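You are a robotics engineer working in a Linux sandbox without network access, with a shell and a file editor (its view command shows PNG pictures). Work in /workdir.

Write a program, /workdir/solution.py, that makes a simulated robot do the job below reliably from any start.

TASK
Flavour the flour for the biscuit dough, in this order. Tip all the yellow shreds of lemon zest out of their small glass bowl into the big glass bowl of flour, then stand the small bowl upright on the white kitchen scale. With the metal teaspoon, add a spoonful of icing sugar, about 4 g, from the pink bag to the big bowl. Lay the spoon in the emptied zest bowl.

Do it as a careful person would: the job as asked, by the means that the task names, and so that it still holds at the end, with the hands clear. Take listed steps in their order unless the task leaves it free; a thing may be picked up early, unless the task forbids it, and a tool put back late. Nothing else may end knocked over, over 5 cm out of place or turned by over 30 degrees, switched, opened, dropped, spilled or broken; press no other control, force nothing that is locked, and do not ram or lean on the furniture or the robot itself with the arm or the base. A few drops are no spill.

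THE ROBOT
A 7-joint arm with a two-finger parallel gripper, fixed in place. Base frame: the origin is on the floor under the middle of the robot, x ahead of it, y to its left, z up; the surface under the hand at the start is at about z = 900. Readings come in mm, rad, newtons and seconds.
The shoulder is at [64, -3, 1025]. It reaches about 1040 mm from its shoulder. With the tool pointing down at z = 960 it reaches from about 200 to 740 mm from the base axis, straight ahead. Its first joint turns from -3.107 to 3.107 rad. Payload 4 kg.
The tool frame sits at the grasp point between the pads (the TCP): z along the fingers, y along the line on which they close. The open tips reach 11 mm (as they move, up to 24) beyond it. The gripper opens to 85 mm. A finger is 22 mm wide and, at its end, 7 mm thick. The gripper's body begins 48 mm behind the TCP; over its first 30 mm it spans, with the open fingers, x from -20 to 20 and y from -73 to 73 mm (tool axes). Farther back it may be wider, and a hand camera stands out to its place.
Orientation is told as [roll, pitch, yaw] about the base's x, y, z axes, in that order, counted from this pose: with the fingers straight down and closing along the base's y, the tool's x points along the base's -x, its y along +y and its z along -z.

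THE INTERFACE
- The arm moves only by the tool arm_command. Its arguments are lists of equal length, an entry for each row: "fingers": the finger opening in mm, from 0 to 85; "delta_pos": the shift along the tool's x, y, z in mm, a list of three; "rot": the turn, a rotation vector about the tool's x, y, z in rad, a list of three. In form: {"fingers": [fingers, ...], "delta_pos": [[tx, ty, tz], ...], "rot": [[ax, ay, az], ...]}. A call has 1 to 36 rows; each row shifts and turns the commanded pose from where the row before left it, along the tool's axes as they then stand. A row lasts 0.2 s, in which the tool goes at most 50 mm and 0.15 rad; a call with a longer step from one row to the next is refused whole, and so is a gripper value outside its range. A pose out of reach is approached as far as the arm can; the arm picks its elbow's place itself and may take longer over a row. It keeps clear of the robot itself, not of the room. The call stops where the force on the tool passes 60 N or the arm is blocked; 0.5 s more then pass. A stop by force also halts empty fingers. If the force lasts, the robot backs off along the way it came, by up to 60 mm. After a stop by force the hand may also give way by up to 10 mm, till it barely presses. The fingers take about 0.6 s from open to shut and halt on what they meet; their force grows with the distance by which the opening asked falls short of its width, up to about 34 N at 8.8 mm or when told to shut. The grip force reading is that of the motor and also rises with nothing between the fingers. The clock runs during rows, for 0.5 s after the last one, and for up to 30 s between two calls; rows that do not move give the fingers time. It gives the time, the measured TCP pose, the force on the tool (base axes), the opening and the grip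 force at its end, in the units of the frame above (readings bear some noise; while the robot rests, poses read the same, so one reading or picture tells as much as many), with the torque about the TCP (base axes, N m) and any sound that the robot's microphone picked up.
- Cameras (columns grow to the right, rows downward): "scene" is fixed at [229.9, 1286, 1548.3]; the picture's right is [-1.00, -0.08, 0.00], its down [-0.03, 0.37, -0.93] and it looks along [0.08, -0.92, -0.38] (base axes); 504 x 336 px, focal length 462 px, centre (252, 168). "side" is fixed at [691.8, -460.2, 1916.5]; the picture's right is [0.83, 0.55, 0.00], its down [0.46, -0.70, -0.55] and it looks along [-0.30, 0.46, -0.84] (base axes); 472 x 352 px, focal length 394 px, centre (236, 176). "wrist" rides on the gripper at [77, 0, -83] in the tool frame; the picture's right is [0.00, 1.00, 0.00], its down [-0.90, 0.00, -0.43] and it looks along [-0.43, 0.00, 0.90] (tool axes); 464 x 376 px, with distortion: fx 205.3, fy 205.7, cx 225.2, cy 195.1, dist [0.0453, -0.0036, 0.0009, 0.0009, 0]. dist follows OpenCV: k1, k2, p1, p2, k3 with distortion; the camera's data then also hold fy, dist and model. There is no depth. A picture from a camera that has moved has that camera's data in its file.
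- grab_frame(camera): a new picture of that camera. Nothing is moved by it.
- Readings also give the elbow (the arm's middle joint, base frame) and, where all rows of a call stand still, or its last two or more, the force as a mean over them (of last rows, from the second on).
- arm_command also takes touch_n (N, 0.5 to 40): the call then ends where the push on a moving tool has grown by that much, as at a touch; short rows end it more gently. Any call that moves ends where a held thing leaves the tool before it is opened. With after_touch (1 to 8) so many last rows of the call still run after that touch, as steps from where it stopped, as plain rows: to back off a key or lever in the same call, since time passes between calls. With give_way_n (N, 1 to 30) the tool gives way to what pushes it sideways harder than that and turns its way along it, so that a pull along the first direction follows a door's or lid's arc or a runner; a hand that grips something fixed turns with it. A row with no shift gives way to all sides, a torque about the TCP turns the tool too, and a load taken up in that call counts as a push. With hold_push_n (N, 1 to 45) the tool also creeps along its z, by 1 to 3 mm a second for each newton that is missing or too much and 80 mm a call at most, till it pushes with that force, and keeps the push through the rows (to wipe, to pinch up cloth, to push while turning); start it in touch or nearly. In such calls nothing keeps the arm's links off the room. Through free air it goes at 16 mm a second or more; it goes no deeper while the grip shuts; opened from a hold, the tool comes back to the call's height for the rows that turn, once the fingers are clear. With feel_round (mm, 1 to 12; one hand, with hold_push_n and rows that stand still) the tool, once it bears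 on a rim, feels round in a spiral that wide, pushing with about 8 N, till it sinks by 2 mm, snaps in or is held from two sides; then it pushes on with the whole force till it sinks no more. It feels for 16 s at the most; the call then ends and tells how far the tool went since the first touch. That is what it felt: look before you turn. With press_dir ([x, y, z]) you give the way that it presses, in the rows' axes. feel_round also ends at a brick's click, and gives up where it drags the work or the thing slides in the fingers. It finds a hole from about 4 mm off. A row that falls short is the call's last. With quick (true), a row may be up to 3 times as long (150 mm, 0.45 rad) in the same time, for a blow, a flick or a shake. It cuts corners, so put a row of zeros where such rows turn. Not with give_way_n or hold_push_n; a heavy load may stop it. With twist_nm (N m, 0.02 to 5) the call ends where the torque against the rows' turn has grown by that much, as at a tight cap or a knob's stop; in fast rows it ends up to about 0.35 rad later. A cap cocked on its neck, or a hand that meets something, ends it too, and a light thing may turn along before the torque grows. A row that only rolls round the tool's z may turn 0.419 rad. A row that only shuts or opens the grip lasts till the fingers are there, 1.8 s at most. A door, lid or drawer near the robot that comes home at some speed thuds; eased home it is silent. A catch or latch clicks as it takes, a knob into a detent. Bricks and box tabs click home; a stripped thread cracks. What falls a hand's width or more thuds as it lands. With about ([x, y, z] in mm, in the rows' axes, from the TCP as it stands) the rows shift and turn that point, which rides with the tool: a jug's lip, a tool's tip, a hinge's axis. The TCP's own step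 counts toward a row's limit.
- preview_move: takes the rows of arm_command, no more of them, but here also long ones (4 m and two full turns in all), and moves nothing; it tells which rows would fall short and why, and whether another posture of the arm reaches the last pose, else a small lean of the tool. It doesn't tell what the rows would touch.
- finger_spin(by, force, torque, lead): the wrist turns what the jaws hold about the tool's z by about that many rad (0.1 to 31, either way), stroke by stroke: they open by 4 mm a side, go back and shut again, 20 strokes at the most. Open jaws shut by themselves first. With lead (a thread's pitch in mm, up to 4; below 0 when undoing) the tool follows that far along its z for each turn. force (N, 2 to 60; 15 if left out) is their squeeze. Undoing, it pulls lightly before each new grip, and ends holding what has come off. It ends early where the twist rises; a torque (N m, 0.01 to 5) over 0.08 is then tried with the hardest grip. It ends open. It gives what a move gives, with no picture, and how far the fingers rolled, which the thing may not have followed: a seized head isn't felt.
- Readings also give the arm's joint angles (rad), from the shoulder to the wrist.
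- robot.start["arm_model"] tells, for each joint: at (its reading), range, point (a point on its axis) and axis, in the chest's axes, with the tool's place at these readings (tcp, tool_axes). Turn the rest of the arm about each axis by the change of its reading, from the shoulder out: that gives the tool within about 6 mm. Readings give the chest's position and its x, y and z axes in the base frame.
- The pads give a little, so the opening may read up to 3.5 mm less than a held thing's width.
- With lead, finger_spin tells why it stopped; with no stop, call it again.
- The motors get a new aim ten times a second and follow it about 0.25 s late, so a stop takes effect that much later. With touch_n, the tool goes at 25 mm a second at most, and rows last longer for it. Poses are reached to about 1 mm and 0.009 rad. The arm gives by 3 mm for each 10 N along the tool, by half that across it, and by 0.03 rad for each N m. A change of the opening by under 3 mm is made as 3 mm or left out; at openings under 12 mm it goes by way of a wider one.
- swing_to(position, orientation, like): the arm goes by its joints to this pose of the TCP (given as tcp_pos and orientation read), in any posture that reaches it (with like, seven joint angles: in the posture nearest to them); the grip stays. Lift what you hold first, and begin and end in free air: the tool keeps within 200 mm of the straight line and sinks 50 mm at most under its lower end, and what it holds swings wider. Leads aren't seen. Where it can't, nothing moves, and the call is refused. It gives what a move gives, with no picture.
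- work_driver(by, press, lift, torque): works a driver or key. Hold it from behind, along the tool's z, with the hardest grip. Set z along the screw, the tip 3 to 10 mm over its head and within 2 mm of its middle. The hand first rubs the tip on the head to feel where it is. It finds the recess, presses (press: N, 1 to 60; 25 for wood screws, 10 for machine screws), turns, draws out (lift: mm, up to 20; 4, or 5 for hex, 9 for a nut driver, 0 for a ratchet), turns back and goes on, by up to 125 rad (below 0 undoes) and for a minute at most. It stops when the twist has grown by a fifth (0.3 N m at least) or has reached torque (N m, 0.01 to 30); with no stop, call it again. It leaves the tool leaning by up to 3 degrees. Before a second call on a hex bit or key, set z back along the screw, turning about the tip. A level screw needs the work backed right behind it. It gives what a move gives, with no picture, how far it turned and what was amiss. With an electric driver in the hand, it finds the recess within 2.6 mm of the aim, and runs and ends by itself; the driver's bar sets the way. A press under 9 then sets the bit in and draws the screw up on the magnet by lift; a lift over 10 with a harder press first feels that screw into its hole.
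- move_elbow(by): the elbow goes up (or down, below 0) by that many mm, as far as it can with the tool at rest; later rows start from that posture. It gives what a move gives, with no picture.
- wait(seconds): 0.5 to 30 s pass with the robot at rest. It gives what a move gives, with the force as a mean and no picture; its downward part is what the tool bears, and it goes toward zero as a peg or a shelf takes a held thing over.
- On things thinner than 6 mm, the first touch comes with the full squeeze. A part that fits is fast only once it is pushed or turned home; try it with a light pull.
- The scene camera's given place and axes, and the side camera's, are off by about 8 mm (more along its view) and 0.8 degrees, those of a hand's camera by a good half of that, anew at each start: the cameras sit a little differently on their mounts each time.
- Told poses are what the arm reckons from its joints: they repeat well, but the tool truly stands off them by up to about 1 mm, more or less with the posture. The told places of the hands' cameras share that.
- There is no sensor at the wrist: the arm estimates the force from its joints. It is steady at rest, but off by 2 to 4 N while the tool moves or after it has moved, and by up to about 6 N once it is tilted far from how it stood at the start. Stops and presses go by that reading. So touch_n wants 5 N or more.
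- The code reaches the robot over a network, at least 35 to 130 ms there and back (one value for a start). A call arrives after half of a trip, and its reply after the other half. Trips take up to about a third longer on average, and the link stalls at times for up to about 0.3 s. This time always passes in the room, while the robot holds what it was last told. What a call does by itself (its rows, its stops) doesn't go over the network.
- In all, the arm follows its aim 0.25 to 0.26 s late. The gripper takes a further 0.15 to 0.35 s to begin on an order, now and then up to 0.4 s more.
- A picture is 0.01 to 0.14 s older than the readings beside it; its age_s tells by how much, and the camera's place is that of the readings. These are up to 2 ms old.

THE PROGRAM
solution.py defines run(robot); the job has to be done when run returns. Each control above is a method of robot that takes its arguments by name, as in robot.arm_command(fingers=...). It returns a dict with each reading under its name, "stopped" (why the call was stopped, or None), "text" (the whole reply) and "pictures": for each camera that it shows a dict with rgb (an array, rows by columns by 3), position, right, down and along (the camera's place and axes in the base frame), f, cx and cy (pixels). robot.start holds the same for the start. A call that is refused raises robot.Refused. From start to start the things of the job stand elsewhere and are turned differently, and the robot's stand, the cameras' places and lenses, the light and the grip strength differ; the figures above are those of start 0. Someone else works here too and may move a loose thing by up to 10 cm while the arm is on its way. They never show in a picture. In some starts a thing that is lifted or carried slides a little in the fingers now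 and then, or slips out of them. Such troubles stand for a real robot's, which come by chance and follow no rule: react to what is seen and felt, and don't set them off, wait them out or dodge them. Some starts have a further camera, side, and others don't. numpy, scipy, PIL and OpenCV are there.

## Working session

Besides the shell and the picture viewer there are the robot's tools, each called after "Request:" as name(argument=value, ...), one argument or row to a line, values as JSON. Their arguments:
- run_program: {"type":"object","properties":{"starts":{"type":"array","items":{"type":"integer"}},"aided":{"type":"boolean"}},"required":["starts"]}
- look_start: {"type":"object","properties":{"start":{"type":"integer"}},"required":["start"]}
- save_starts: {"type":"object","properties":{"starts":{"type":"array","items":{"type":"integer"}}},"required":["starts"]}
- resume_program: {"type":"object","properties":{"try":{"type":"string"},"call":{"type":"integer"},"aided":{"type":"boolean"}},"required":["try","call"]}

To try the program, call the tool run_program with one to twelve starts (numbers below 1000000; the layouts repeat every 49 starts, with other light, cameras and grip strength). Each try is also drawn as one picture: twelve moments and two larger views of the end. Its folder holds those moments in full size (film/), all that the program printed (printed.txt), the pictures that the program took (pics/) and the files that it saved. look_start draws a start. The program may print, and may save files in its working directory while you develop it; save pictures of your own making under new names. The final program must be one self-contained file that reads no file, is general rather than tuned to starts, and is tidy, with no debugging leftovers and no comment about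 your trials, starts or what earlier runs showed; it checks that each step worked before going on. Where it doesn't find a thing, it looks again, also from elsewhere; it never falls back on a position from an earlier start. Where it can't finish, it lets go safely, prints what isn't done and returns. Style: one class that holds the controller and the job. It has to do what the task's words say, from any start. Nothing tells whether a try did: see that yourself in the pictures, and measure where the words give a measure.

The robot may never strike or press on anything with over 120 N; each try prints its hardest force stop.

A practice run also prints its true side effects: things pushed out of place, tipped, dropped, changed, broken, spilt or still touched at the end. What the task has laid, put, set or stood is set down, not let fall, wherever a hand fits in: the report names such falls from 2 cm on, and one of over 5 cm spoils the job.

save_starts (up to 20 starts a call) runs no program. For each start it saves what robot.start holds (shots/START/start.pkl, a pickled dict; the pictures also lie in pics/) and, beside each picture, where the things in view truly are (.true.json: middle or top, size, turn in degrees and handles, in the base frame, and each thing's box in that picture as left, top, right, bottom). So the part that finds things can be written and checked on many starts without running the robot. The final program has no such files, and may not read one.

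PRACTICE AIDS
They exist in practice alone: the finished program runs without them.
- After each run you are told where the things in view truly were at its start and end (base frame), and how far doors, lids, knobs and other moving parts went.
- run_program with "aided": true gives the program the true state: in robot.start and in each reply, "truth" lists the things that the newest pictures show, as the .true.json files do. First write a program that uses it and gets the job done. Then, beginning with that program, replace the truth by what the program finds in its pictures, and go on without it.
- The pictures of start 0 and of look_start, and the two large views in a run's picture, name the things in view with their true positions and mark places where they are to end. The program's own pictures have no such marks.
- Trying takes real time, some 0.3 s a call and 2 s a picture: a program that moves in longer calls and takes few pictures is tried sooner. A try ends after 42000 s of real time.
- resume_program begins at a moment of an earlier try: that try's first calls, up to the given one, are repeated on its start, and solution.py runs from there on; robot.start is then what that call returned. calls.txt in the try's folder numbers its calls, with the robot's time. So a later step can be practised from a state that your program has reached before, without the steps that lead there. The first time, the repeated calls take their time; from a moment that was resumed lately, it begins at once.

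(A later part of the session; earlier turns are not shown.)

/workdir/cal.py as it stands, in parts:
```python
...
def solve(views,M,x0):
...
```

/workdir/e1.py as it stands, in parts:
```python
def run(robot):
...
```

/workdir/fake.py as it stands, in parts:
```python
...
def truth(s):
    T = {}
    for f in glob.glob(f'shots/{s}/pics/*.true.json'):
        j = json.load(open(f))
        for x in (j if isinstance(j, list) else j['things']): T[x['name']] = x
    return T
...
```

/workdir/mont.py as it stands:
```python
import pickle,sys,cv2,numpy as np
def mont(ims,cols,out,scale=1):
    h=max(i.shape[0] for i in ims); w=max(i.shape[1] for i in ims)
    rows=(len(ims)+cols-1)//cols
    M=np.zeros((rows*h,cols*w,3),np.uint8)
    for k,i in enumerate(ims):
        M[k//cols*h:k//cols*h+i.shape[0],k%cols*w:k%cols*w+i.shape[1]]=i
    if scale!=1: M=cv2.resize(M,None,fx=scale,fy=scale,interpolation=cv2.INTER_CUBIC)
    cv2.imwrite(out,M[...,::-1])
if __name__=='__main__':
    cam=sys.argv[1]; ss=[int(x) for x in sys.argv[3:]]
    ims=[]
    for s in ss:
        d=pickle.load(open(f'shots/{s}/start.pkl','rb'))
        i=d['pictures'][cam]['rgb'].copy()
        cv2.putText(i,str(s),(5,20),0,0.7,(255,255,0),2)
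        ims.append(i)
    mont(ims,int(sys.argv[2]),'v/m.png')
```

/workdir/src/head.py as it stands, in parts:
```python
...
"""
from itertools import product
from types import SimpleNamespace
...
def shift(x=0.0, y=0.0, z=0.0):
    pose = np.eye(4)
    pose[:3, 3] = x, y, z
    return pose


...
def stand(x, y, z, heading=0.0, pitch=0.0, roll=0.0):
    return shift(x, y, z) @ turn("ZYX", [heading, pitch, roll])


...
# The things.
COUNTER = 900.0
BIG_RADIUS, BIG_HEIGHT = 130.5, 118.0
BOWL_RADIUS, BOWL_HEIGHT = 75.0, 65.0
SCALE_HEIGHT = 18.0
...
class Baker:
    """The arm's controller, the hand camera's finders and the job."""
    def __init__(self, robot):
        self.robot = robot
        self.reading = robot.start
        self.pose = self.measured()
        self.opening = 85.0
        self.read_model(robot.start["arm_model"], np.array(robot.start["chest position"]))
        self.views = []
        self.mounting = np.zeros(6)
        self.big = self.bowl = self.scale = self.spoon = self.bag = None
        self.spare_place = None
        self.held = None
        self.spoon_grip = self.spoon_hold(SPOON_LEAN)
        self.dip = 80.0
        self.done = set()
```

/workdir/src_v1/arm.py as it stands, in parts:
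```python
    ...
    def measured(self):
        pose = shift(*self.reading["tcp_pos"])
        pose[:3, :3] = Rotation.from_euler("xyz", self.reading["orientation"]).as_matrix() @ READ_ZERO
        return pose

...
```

View /workdir/v/m.png

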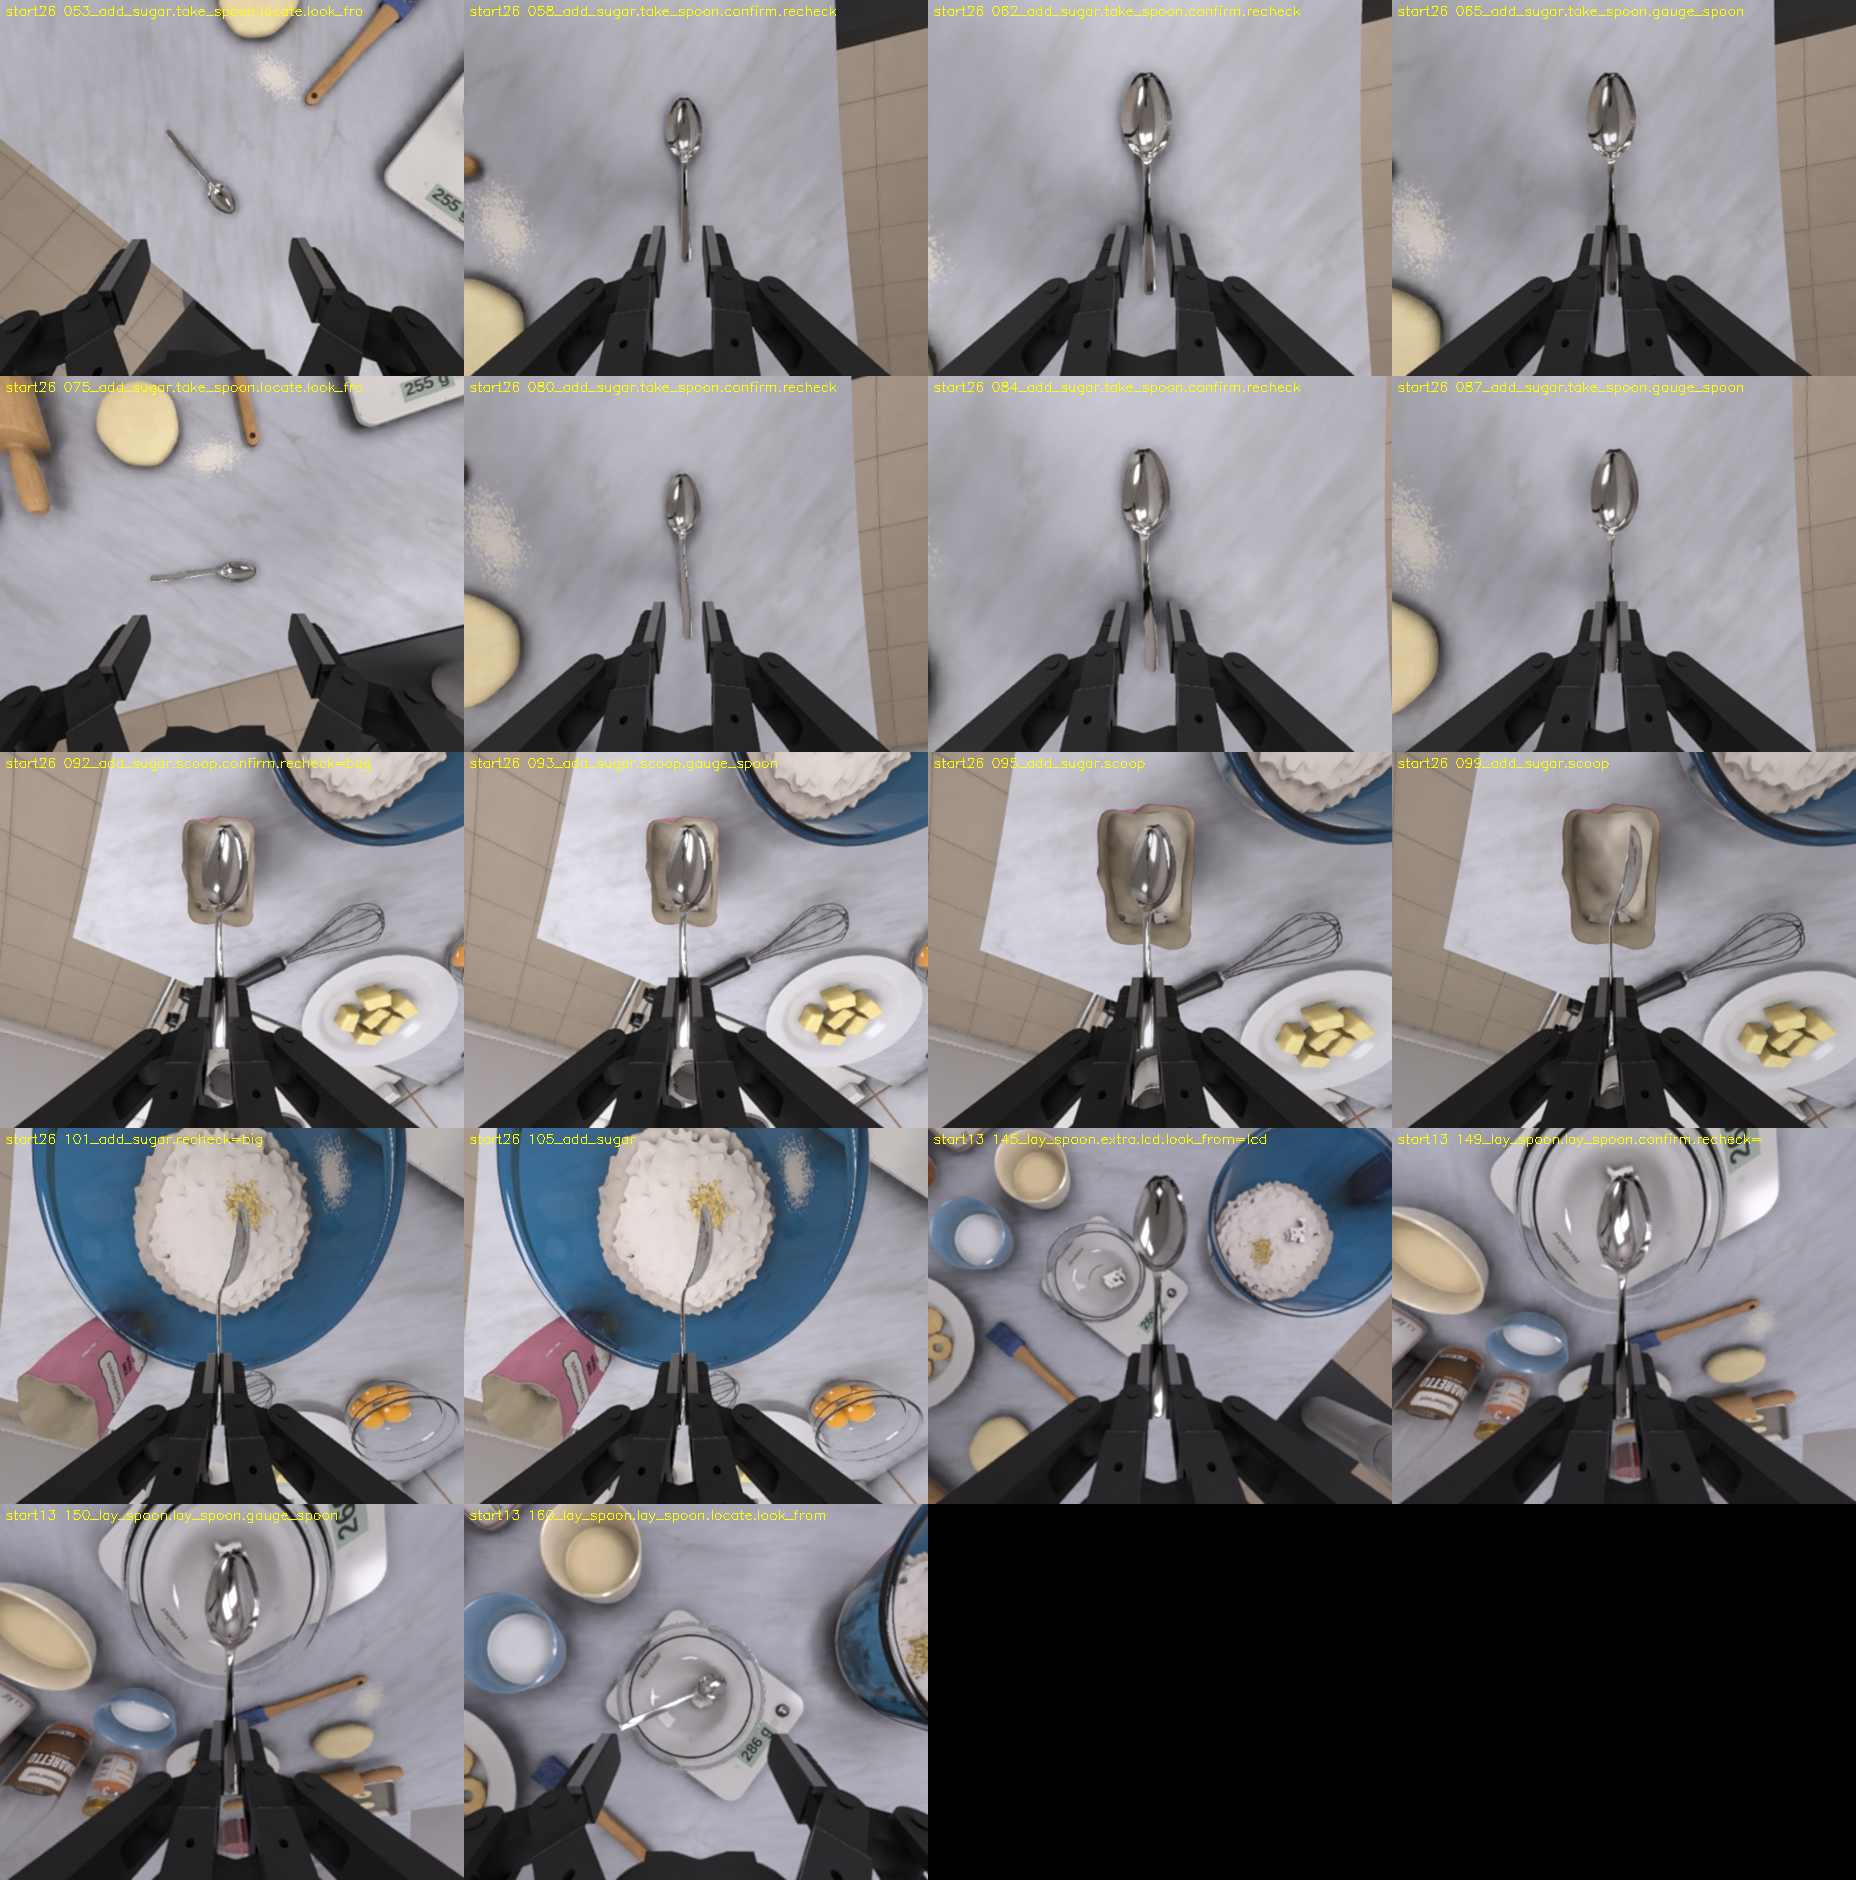

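```bash
cd /workdir && mkdir -p t && cat > src/camera.py <<'E'
    # ---- The hand camera ----

    def snap(self, reply=None):
        """A view from the hand camera; clear marks the pixels that the gripper leaves free."""
        picture = (reply or self.robot.grab_frame(camera="wrist"))["pictures"]["wrist"]
        told = shift(*picture["position"])
        told[:3, :3] = Rotation.from_matrix(np.transpose([picture[k] for k in ("right", "down", "along")])).as_matrix()
        view = SimpleNamespace(
            rgb=picture["rgb"].astype(np.float32), told=told, tool=self.measured(), bend=np.array(picture["dist"]),
            lens=np.array([[picture["f"], 0, picture["cx"]], [0, picture["fy"], picture["cy"]], [0, 0, 1]]),
            clear=np.ones(picture["rgb"].shape[:2], np.uint8), maps={})
        half = self.reading["width"] / 2
        tip = 27 - 14 * (half / 42.5) ** 2
        parts = [[(x, y, -48) for x in (-45, 30) for y in (-45, 45)]]
        for side in (-1, 1):
            parts.append([(x, side * y, z) for x in (-13, 13) for y, z in (
                (half - 1, tip), (half + 13, tip), (half + 55, -40), (half / 2, -40))])
        for corners in parts:
            hull = np.dstack(self.pixels(view, np.c_[corners, np.ones(len(corners))] @ view.tool.T))
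            cv2.fillConvexPoly(view.clear, cv2.convexHull(hull.astype(np.int32)), 0)
        return view

    def eye(self, view):
        return view.told @ self.mounting

    def pixels(self, view, points):
        """The columns and rows of points, given as (x, y, z, 1) in the base frame."""
        return self.through_lens(view, *np.moveaxis(points @ np.linalg.inv(self.eye(view))[:3].T, -1, 0))

    @staticmethod
    def through_lens(view, x, y, z):
        z = np.maximum(z, 1e-3)
        x, y = np.clip(x / z, -2, 2).astype(np.float32), np.clip(y / z, -2, 2).astype(np.float32)
        (k1, k2, p1, p2, k3), (fx, _, cx), (_, fy, cy) = view.bend.tolist(), *view.lens[:2].tolist()
        square = x * x + y * y
        swell = 1 + square * (k1 + square * (k2 + square * k3)) + 2 * (p1 * y + p2 * x)
        return cx + fx * (x * swell + p2 * square), cy + fy * (y * swell + p1 * square)

    def sample(self, view, image, points):
        """The image's values at a 2-d array of points."""
        return cv2.remap(image, *self.pixels(view, points), cv2.INTER_LINEAR)

    def veins(self, view, floor):
        """The marble's fine pattern as the view shows it at the points of floor, and where it does."""
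        rgb = self.sample(view, view.rgb * view.clear[..., None], floor)
        light = np.log(rgb.mean(-1) + 5)
        pattern = cv2.GaussianBlur(light, (0, 0), 1) - cv2.GaussianBlur(light, (0, 0), 4)
        far = np.linalg.norm(floor - view.told[:, 3], axis=-1) > 2 * (view.told[2, 3] - COUNTER)
        other = (np.abs(pattern) > 0.035) | (rgb.min(-1) < 50) | (rgb.max(-1) > 250) | far
        marble = cv2.dilate(other.astype(np.uint8), np.ones((9, 9), np.uint8)) == 0
        return pattern * marble, marble

    def ties(self, views, step=1.5, half=16, reach=10):
        """Spots of marble that two views share: for each view its told pose and its ray to the spot."""
        x, y = np.meshgrid(np.arange(*AREA[0], step), np.arange(*AREA[1], step), indexing="ij")
        floor = np.dstack([x, y, np.full_like(x, COUNTER), np.ones_like(x)])
        maps = [(view, *self.veins(view, floor)) for view in views]
        wide = half + reach
        for (one, pattern, marble), (other, other_pattern, other_marble) in combinations(maps, 2):
            shared = cv2.blur((marble & other_marble).astype(np.float32), (2 * half + 1,) * 2) > 0.7
            for i, j in np.argwhere(shared[wide:-wide:half, wide:-wide:half]) * half + wide:
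                likeness = cv2.matchTemplate(other_pattern[i - wide:i + wide + 1, j - wide:j + wide + 1],
                                             pattern[i - half:i + half + 1, j - half:j + half + 1],
                                             cv2.TM_CCOEFF_NORMED)
                a, b = np.unravel_index(likeness.argmax(), likeness.shape)
                if likeness[a, b] < 0.5 or min(a, b) == 0 or max(a, b) == 2 * reach:
                    continue
                peak = likeness[a - 1:a + 2, b - 1:b + 2]
                cross = (peak[2, 2] + peak[0, 0] - peak[0, 2] - peak[2, 0]) / 4
                sharpness = -np.array([[peak[:, 1] @ (1, -2, 1), cross], [cross, peak[1] @ (1, -2, 1)]])
                if np.linalg.eigvalsh(sharpness)[0] > 0.01:
                    slope = peak[:, 1] @ (-0.5, 0, 0.5), peak[1] @ (-0.5, 0, 0.5)
                    offset = (np.array([a, b]) - reach + np.linalg.solve(sharpness, slope)) * step
                    yield ([one.told, other.told], [np.linalg.solve(self.eye(one), floor[i, j]),
                                                    np.linalg.solve(self.eye(other), floor[i, j] + (*offset, 0, 0))])

    def calibrate(self, views):
        """Finds how the camera truly sits on its mount, so that the views agree on the marble's veins."""
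        def misfit(guess):
            eyes = told @ stand(*guess)
            along = np.einsum("nkij,nkj->nki", eyes[..., :3, :3], rays[..., :3])
            spots = eyes[..., :2, 3] + along[..., :2] * (COUNTER - eyes[..., 2:3, 3]) / along[..., 2:]
            return np.r_[(spots[:, 0] - spots[:, 1]).ravel(), guess / (4, 4, 4, 0.45, 0.45, 0.45)]

        guess = np.zeros(6)
        for slack in (4, 1, 1):
            ties = list(self.ties(views))
            if len(ties) < 30:
                break
            told, rays = map(np.array, zip(*ties))
            guess = least_squares(misfit, guess, loss="cauchy", f_scale=slack, x_scale=(1, 1, 1, 0.2, 0.2, 0.2)).x
            self.mounting = stand(*guess)
            if DEBUG: print(len(ties), guess.round(2), np.median(np.abs(misfit(guess))).round(2))

E
python - <<'E'
import re
s=open('/workdir/src/head.py').read()
s=s.replace("from itertools import product","from itertools import combinations, product")
s=s.replace("self.mounting = np.zeros(6)","self.mounting = np.eye(4)")
s=s.replace("COUNTER = 900.0\n","COUNTER = 900.0\nAREA = (150.0, 900.0), (-600.0, 750.0)      # the stretch of counter that the arm can reach, in x and y\n")
open('/workdir/src/head.py','w').write(s)
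E
cat > off.py <<'E'
"""offline harness"""
import pickle,glob,os,sys,time,types,numpy as np,cv2
from mont import mont
def build(parts=('head','arm','camera','finders','job')):
    src=''.join(open(f'src/{p}.py').read() for p in parts if os.path.exists(f'src/{p}.py'))
    m=types.ModuleType('sol'); m.DEBUG=False; exec(compile(src,'sol','exec'),m.__dict__); return m
S=build()
NAMES = dict(big='glass mixing bowl', bowl='zest bowl', scale='kitchen scale pan', spoon='teaspoon', bag='bag of icing sugar')
def load(f): return pickle.load(open(f,'rb'))
def true_pose(t, name):
    if name == 'scale': return S.stand(*t['top'], t['yaw'])
    if name == 'spoon': return S.stand(*t['centre'][:2], 900 + S.SPOON_EDGE, t['yaw']) @ S.shift(47)
    return S.stand(*t['centre'][:2], t['foot_top_z'][0] if name == 'bowl' else 900, t['yaw'])
class Fake:
    Refused=RuntimeError
    def __init__(s,start): s.start=start
def view_of(b,f):
    d=load(f); b.reading=d['reading']; v=b.snap({'pictures':{'wrist':d['pic']}}); v.truth={t['name']:t for t in d['truth'] or []}; v.file=f; v.width=d['reading']['width']; return v
def true(v,name): return true_pose(v.truth[NAMES[name]],name) if NAMES[name] in v.truth else None
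def baker(run,fresh=False):
    n=int(run.split('start')[1]); st=load(f'shots/{n if n<60 else n%49}/start.pkl'); b=S.Baker(Fake(st))
    first=[b.snap(st)] if n<60 else []
    b.views=first+[view_of(b,f) for f in sorted(glob.glob(f'runs/{run}/*survey*.pkl'))[:4]]
    c=f'runs/{run}/mount.npy'
    if os.path.exists(c) and not fresh: b.mounting=np.load(c)
    else: b.calibrate(b.views); np.save(c,b.mounting)
    if hasattr(b,'balance'): b.balance(b.views)
    return b
RUNS=sorted(os.path.basename(d) for d in glob.glob('runs/*') if glob.glob(d+'/*survey*.pkl'))
E
cat > t/c1.py <<'E'
import sys; sys.path.insert(0,'.')
from off import *
S.DEBUG=True
print(RUNS)
for r in RUNS:
    t=time.time(); print(r); b=baker(r,True); print('   ',len(b.views),round(time.time()-t,1))
E
python t/c1.py 2>&1 | head -150
```

```text
['018_start1', '018_start2', '018_start3', '018_start4', '019_start11', '019_start5', '019_start6', '019_start7', '019_start8', '019_start9', '020_start13', '020_start15', '020_start19', '020_start25', '020_start26', '020_start28', '021_start34', '021_start35', '021_start37', '021_start38', '021_start39', '021_start40', '021_start46', '021_start47']
018_start1
142 [ 0.22 -8.36  0.91 -0.28  0.26 -0.36] 1.04
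150 [-0.56 -8.71  0.67 -0.36  0.33 -0.38] 0.84
153 [-0.5  -8.99  0.52 -0.37  0.32 -0.4 ] 0.89
    4 1.0
018_start2
74 [ 3.74  6.18  5.58 -0.35  0.39  0.29] 0.82
109 [ 4.62  4.8   4.96 -0.22  0.37  0.12] 0.86
109 [ 4.73  4.85  5.26 -0.22  0.36  0.12] 0.85
    4 1.0
018_start3
206 [ 2.32 -0.7   8.92 -0.05  0.36 -0.52] 0.62
232 [ 2.62 -0.48  9.2  -0.04  0.34 -0.5 ] 0.57
234 [ 2.61 -0.37  9.2  -0.03  0.35 -0.49] 0.58
    4 1.0
018_start4
172 [ 0.41 -1.09  4.12 -0.07  0.67 -0.16] 0.93
242 [ 1.53  0.11  6.07 -0.1   0.6  -0.1 ] 0.97
239 [ 1.98 -0.35  5.84 -0.08  0.55 -0.16] 0.99
    4 1.0
019_start11
187 [0.18 3.28 0.72 0.11 0.04 0.28] 0.4
188 [0.02 3.16 0.75 0.1  0.06 0.26] 0.29
188 [-0.    3.14  0.74  0.1   0.06  0.26] 0.28
    4 0.9
019_start5
239 [ 0.88 -1.81 -6.36 -0.46  0.38  0.06] 0.69
270 [ 0.69 -2.26 -6.43 -0.47  0.4   0.01] 0.72
269 [ 0.61 -2.27 -6.39 -0.47  0.41  0.  ] 0.72
    4 1.0
019_start6
168 [ 0.41 -2.64 -0.27  0.01 -0.24 -0.08] 0.45
161 [ 0.51 -2.49 -0.19  0.   -0.25 -0.06] 0.39
161 [ 0.51 -2.47 -0.17  0.   -0.25 -0.06] 0.39
    4 0.9
019_start7
83 [-5.69  4.71 14.71 -2.49  1.15 -0.08] 0.91
83 [ 2.11 -3.5   3.75  0.43  0.55  0.33] 0.64
235 [ 4.84 -3.56  6.75  0.43  0.39  0.2 ] 0.66
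    4 1.0
019_start8
249 [-2.58  5.95  6.63 -0.01 -0.12 -0.05] 0.45
289 [-2.35  5.66  6.68 -0.02 -0.14 -0.1 ] 0.42
288 [-2.31  5.67  6.71 -0.01 -0.14 -0.1 ] 0.41
    4 1.0
019_start9
172 [ 1.29 -0.22  9.44 -0.06 -0.61  0.03] 1.03
161 [ 1.15 -0.16  9.32 -0.03 -0.59  0.04] 0.91
163 [ 1.19 -0.11  9.24 -0.02 -0.59  0.05] 0.9
    4 1.0
020_start13
249 [-2.59  3.35  0.54 -0.14  0.3  -0.09] 0.43
262 [-2.48  3.33  0.72 -0.15  0.29 -0.1 ] 0.35
262 [-2.47  3.28  0.75 -0.15  0.29 -0.11] 0.34
    4 1.0
020_start15
61 [ 1.39  5.17 -1.15 -0.    0.22 -0.07] 0.98
96 [ 2.71  3.26 -2.27  0.15  0.14 -0.27] 0.83
100 [ 2.96  3.21 -2.34  0.14  0.11 -0.28] 0.82
    4 0.9
020_start19
    4 0.3
020_start25
122 [ 2.53 -0.56  2.65 -0.32  0.24  0.47] 0.43
160 [ 2.36 -0.6   2.76 -0.33  0.25  0.47] 0.32
158 [ 2.33 -0.6   2.77 -0.33  0.25  0.47] 0.33
    4 0.9
020_start26
143 [ 3.53 -3.18 -7.31  0.31  0.39  0.26] 0.39
269 [ 3.68 -3.1  -7.16  0.33  0.39  0.25] 0.39
264 [ 3.72 -3.14 -7.16  0.33  0.39  0.24] 0.37
    4 1.0
020_start28
258 [-0.2   0.76 -1.07 -0.01 -0.08  0.18] 0.36
265 [-0.28  0.87 -0.92 -0.01 -0.07  0.19] 0.31
266 [-0.27  0.9  -0.91 -0.01 -0.07  0.19] 0.31
    4 1.0
021_start34
189 [ 0.2  -0.77 11.83  0.29  0.26  0.25] 0.79
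201 [ 0.65 -0.97 12.34  0.28  0.23  0.2 ] 0.84
202 [ 0.66 -1.35 12.21  0.29  0.23  0.16] 0.81
    4 0.9
021_start35
153 [ 1.85 -3.88  0.04  0.58 -0.16 -0.16] 0.99
163 [ 2.06 -4.6   0.2   0.58 -0.19 -0.25] 1.01
159 [ 2.11 -4.49  0.06  0.58 -0.2  -0.23] 1.05
    4 0.9
021_start37
232 [ 0.57  2.46 -0.72 -0.14 -0.23 -0.2 ] 0.35
234 [ 0.7   2.4  -0.74 -0.12 -0.24 -0.21] 0.28
234 [ 0.7   2.43 -0.74 -0.12 -0.23 -0.21] 0.26
    4 0.9
021_start38
51 [ 0.22 -5.06  8.73 -0.13  0.19  0.04] 0.86
73 [-1.67 -4.75  9.78 -0.22  0.39  0.11] 0.91
76 [-1.75 -4.58 10.06 -0.24  0.4   0.13] 0.88
    4 0.9
021_start39
152 [-1.43 -2.51 11.49 -0.11 -0.04 -0.26] 0.81
156 [-1.86 -2.81 11.42 -0.16 -0.02 -0.28] 0.79
152 [-1.64 -3.05 11.27 -0.14 -0.04 -0.3 ] 0.85
    4 0.9
021_start40
98 [ 3.22  2.85 -0.48  0.17 -0.07  0.05] 0.95
104 [ 3.42  2.28 -0.82  0.2  -0.08 -0.01] 0.82
104 [ 3.53  2.53 -0.71  0.22 -0.09  0.02] 0.89
    4 0.9
021_start46
252 [ 6.39 -1.74  3.59 -0.1  -0.8   0.05] 0.72
243 [ 6.12 -1.74  3.74 -0.14 -0.78  0.04] 0.64
243 [ 6.02 -1.59  3.77 -0.15 -0.77  0.06] 0.63
    4 1.0
021_start47
198 [ 1.42  3.37 -5.51 -0.35 -0.02 -0.28] 0.55
266 [ 1.57  3.49 -5.14 -0.38 -0.04 -0.29] 0.58
259 [ 1.5   3.22 -5.28 -0.38 -0.04 -0.31] 0.55
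    4 1.0
```

```bash
cd /workdir && cat > t/c2.py <<'E'
import sys; sys.path.insert(0,'.')
from off import *
ims=[]
for r in sys.argv[1:]:
    b=baker(r)
    x,y=np.meshgrid(np.arange(150,900,1.5),np.arange(-600,750,1.5),indexing='ij'); floor=np.dstack([x,y,np.full_like(x,900),np.ones_like(x)])
    for v in b.views[:3]:
        p,m=b.veins(v,floor); i=np.clip(128+p*4000,0,255).astype(np.uint8); i=np.dstack([i]*3); i[~m]=(b.sample(v,v.rgb,floor)[~m]*0.6).astype(np.uint8)
        ims.append(i[::-1,::-1])
mont(ims,3,'v/m.png',0.7)
E
python t/c2.py 020_start19 021_start38 020_start28 021_start35
```

```text
(no output)
```

View /workdir/v/m.png

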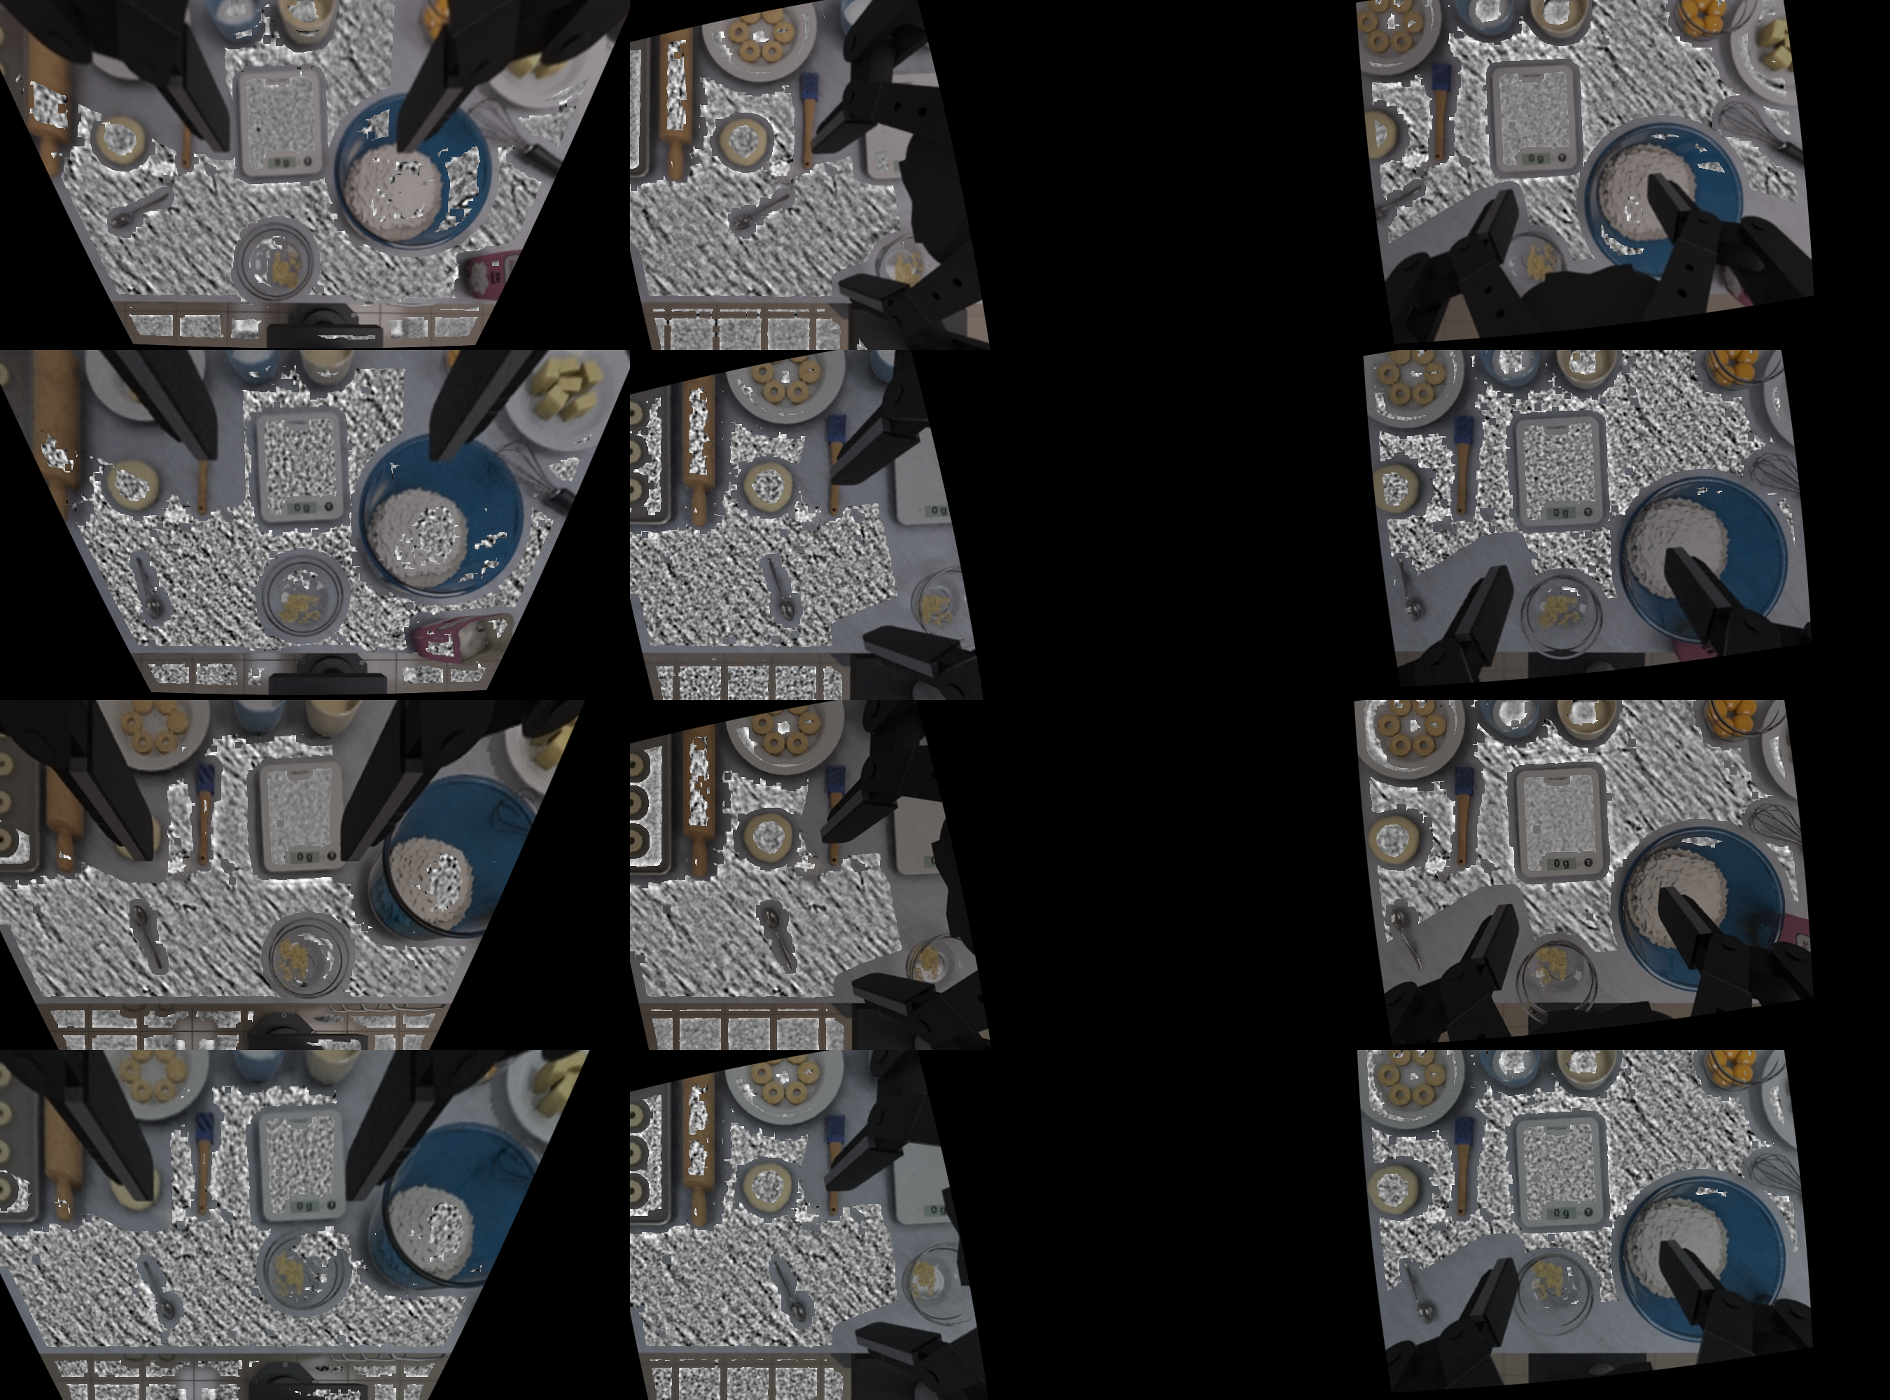

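```bash
cd /workdir && cat > t/c3.py <<'E'
import sys; sys.path.insert(0,'.')
from off import *
ims=[]
for r in sys.argv[1:]:
    b=baker(r); v=b.views[2]; k=4
    print(r,v.width,(np.linalg.inv(v.tool)@v.told)[:3].round(3).tolist(), v.lens.tolist())
    i=np.clip(255*(v.rgb/255)**0.6,0,255).astype(np.uint8); i=cv2.resize(i,None,fx=k,fy=k,interpolation=cv2.INTER_CUBIC)
    h=v.width/2
    for s in (-1,1):
        for P in ([(11,s*h,11),(-11,s*h,11),(-11,s*h,-26),(11,s*h,-26),(11,s*h,11),(11,s*(h+7),11),(11,s*(h+7),-26)],):
            u,w=b.pixels(v,np.c_[P,np.ones(len(P))]@v.tool.T)
            for a in zip(u,w): cv2.circle(i,(int((a[0]+.5)*k),int((a[1]+.5)*k)),3,(255,0,0),-1)
    ims.append(i[200*k:])
mont(ims,1,'v/m.png')
E
python t/c3.py 020_start28 021_start37
```

```text
020_start28 85.3 [[0.0, -0.903, -0.43, 76.265], [1.0, 0.0, 0.0, -0.279], [-0.0, -0.43, 0.903, -83.724]] [[205.3, 0.0, 225.2], [0.0, 205.7, 195.1], [0.0, 0.0, 1.0]]
021_start37 85.3 [[0.001, -0.902, -0.432, 77.51], [1.0, 0.001, -0.0, -0.264], [0.0, -0.432, 0.902, -83.464]] [[205.3, 0.0, 225.2], [0.0, 205.7, 195.1], [0.0, 0.0, 1.0]]
```

View /workdir/v/m.png

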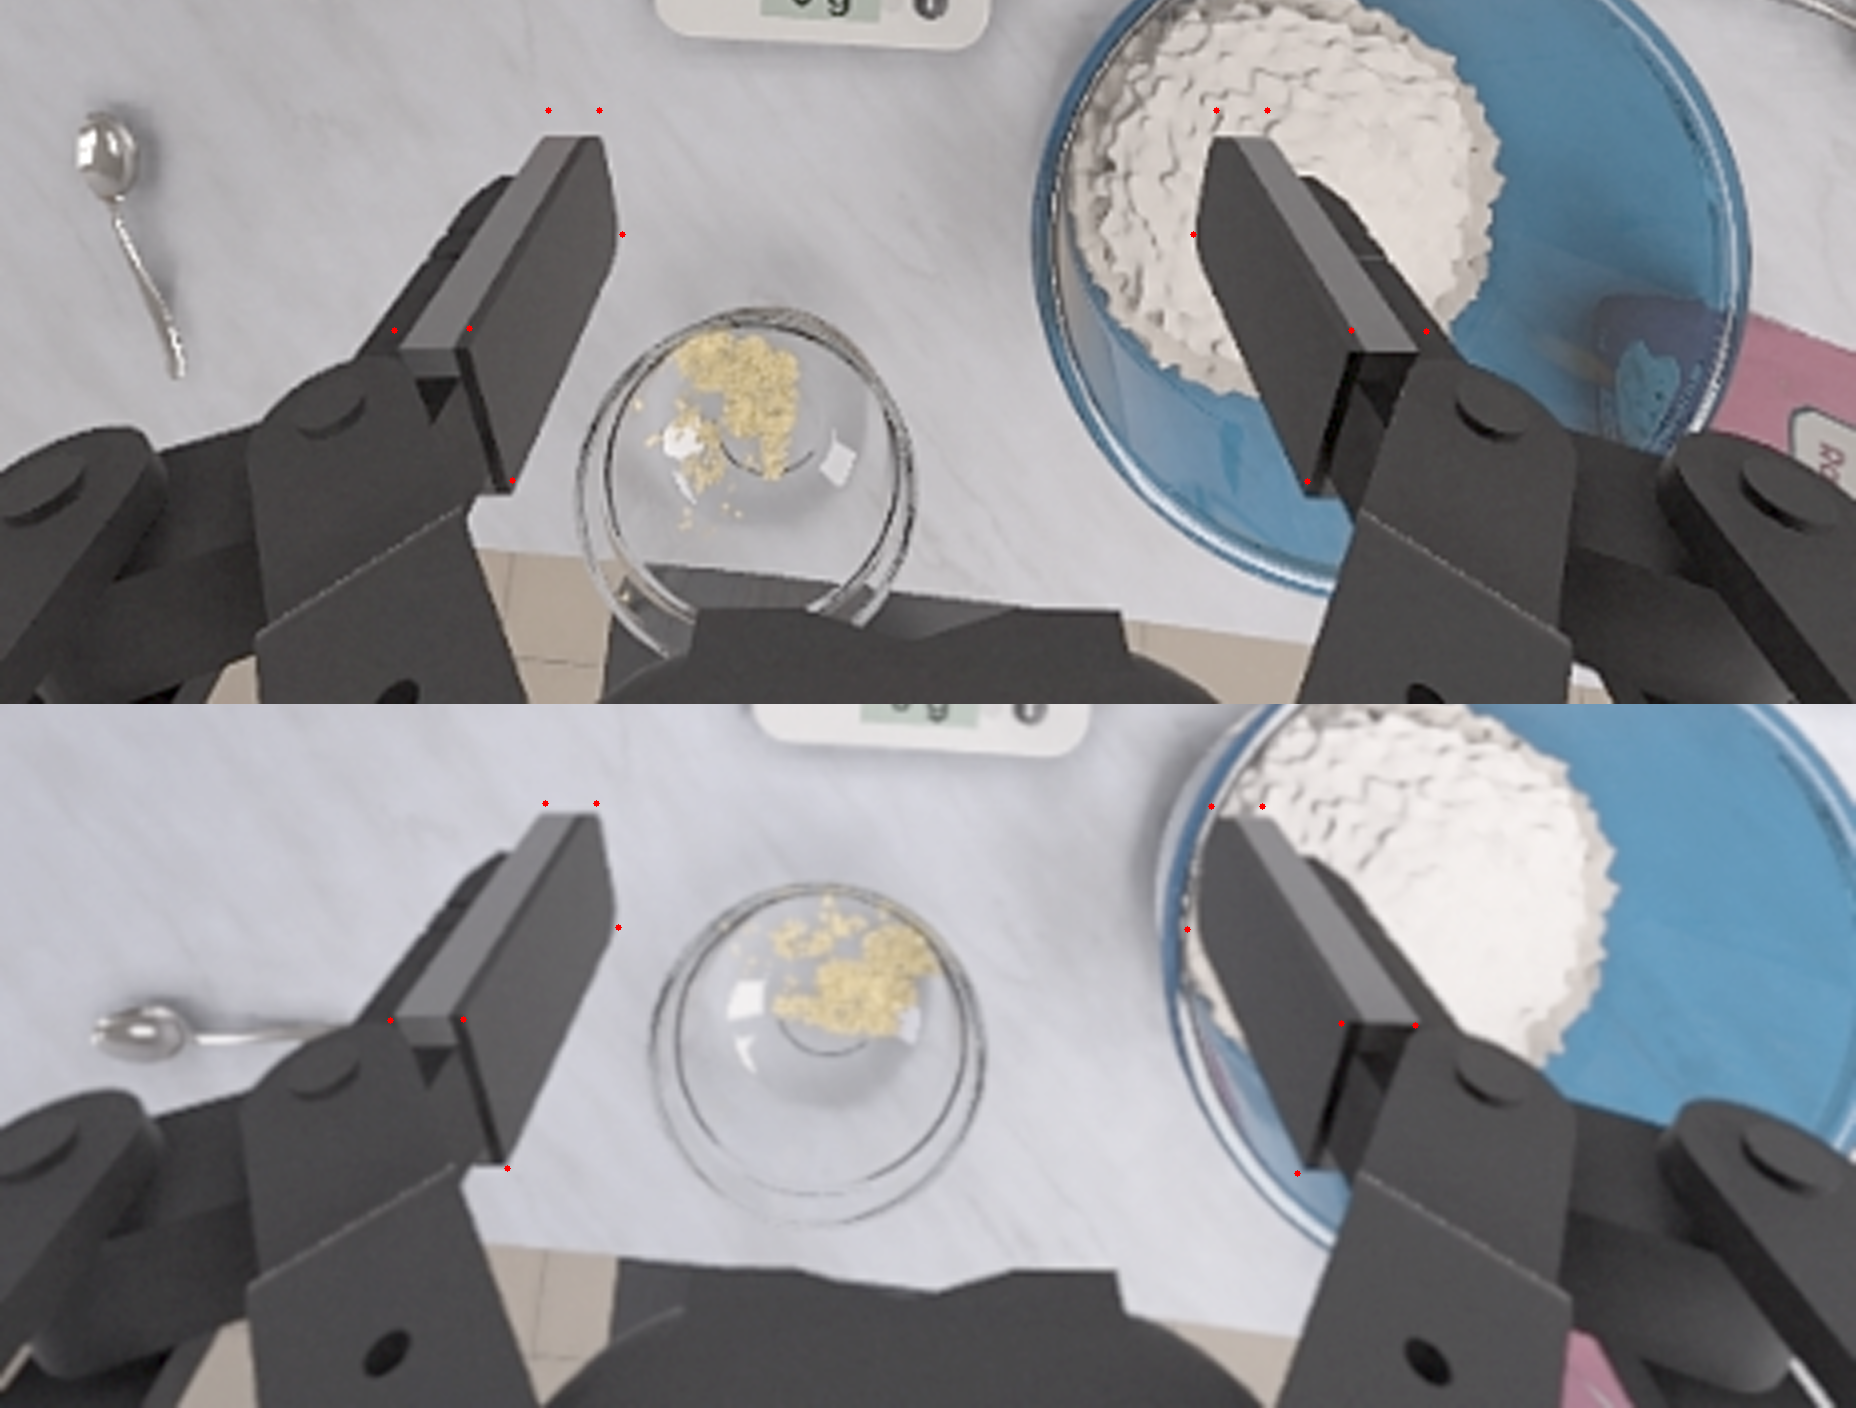

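```bash
cd /workdir && cp src/camera.py src_v1/camera_marble.py && cat > t/col.py <<'E'
import sys; sys.path.insert(0,'.')
from off import *
def ring(r,z,n=24):
    a=np.linspace(0,6.283,n); return np.c_[r*np.cos(a),r*np.sin(a),np.full(n,z),np.ones(n)]
def pts(*p): return np.c_[np.array(p,float),np.ones(len(p))]
for r in RUNS[4:]:
    b=baker(r)
    px=np.concatenate([v.rgb[v.clear>0] for v in b.views[1:]]); med=np.median(px,0)
    x,y=np.meshgrid(np.arange(280,640,4.),np.arange(-400,550,4.),indexing='ij'); floor=np.dstack([x,y,np.full_like(x,900),np.ones_like(x)])
    s=np.concatenate([b.sample(v,v.rgb*v.clear[...,None],floor).reshape(-1,3) for v in b.views[1:]]); w=np.median(s[s.min(1)>30],0)
    def ab(c): l=np.log((c+4)/(w+4)); return np.stack([l.mean(-1),l[...,0]-l[...,1],l[...,2]-l[...,1]],-1)
    out=[r[4:].ljust(8),w.round().astype(int),ab(med).round(2)]
    def col(tag,name,P,sel=None):
        fs=sorted(glob.glob(f'runs/{r}/*locate*={tag}.pkl'))
        if not fs: return '-'
        v=view_of(b,fs[0]); c=ab(b.sample(v,v.rgb,(P@true(v,name).T)[None])[0])
        if sel: c=c[sel(c)]
        return name+str(np.median(c,0).round(2))
    out.append(col('big','big',ring(112,100)))
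    out.append(col('scale','scale',pts(*[(a,c,0) for a in (-25,-15,15,25) for c in (-92,-110)])))
    out.append(col('bag','bag',pts(*[(a,c,125) for a in (-30,0,30) for c in (-29,29)])))
    out.append(col('bowl','bowl',np.concatenate([ring(q,8) for q in (10,20,30)]),lambda c:c[:,2]<-0.3))
    print(*out)
E
python t/col.py 2>&1 | sed 's/  */ /g'
```

```text
start11 [203 208 218] [-0.09 0.04 -0.04] - - - -
start5 [165 168 172] [-0.08 0.02 -0.02] - - - -
start6 [167 173 187] [-0.1 0.03 -0.04] - - - -
start7 [159 165 180] [-0.09 0.06 -0.03] - - - -
start8 [137 146 162] [-0.12 0.03 -0.04] - - - -
start9 [157 168 187] [-0.08 0.01 -0.03] - - - -
start13 [160 159 168] [-0.08 0.03 -0.04] big[-0.71 -0.49 0.26] scale[-0.11 -0.04 -0.07] bag[-0.18 0.08 -0.11] bowl[-0.1 0.13 -0.39]
start15 [196 197 217] [-0.09 0.02 -0.04] big[-0.72 -0.47 0.26] scale[-0.05 -0.04 -0.07] bag[-0.32 0.08 -0.11] bowl[-0.13 0.12 -0.36]
start19 [178 172 179] [-0.1 0.05 -0.05] big[-0.62 -0.5 0.26] scale[-0.34 -0.01 -0.05] bag[-0.43 0.03 -0.06] bowl[-0.13 0.12 -0.39]
start25 [170 169 179] [-0.05 0.03 -0.03] big[-0.62 -0.49 0.26] scale[-0.12 -0.05 -0.09] bag[-0.32 0.09 -0.14] bowl[-0.01 0.12 -0.37]
start26 [172 170 176] [-0.07 0.02 -0.04] big[-0.65 -0.48 0.25] scale[ 0.01 -0.03 -0.07] bag[-0.3 0.08 -0.13] bowl[-0.14 0.12 -0.39]
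start28 [148 144 146] [-0.05 0.05 -0.03] big[-0.66 -0.5 0.26] scale[-0.04 -0.03 -0.07] bag[-0.13 0.08 -0.13] bowl[-0.03 0.12 -0.39]
start34 [182 170 173] [-0.08 0.05 -0.04] - - bag[-0.24 0.08 -0.13] -
start35 [158 165 172] [-0.07 0.05 -0.03] - - bag[-0.15 0.06 -0.11] -
start37 [175 174 183] [-0.02 0.02 -0.05] - - bag[-0.19 0.08 -0.14] -
start38 [164 164 171] [-0.1 0.05 -0.01] - - bag[-0.32 0.08 -0.08] -
start39 [166 176 193] [-0.07 0.03 -0.04] - - bag[-0.35 0.09 -0.14] -
start40 [159 160 171] [-0.07 0.01 -0.03] - - bag[-0.31 0.07 -0.11] -
start46 [156 151 151] [-0.06 0.04 -0.04] - - bag[-0.22 0.08 -0.1 ] -
start47 [180 173 177] [-0.08 0.02 -0.03] - - bag[-0.43 0.08 -0.13] -
```

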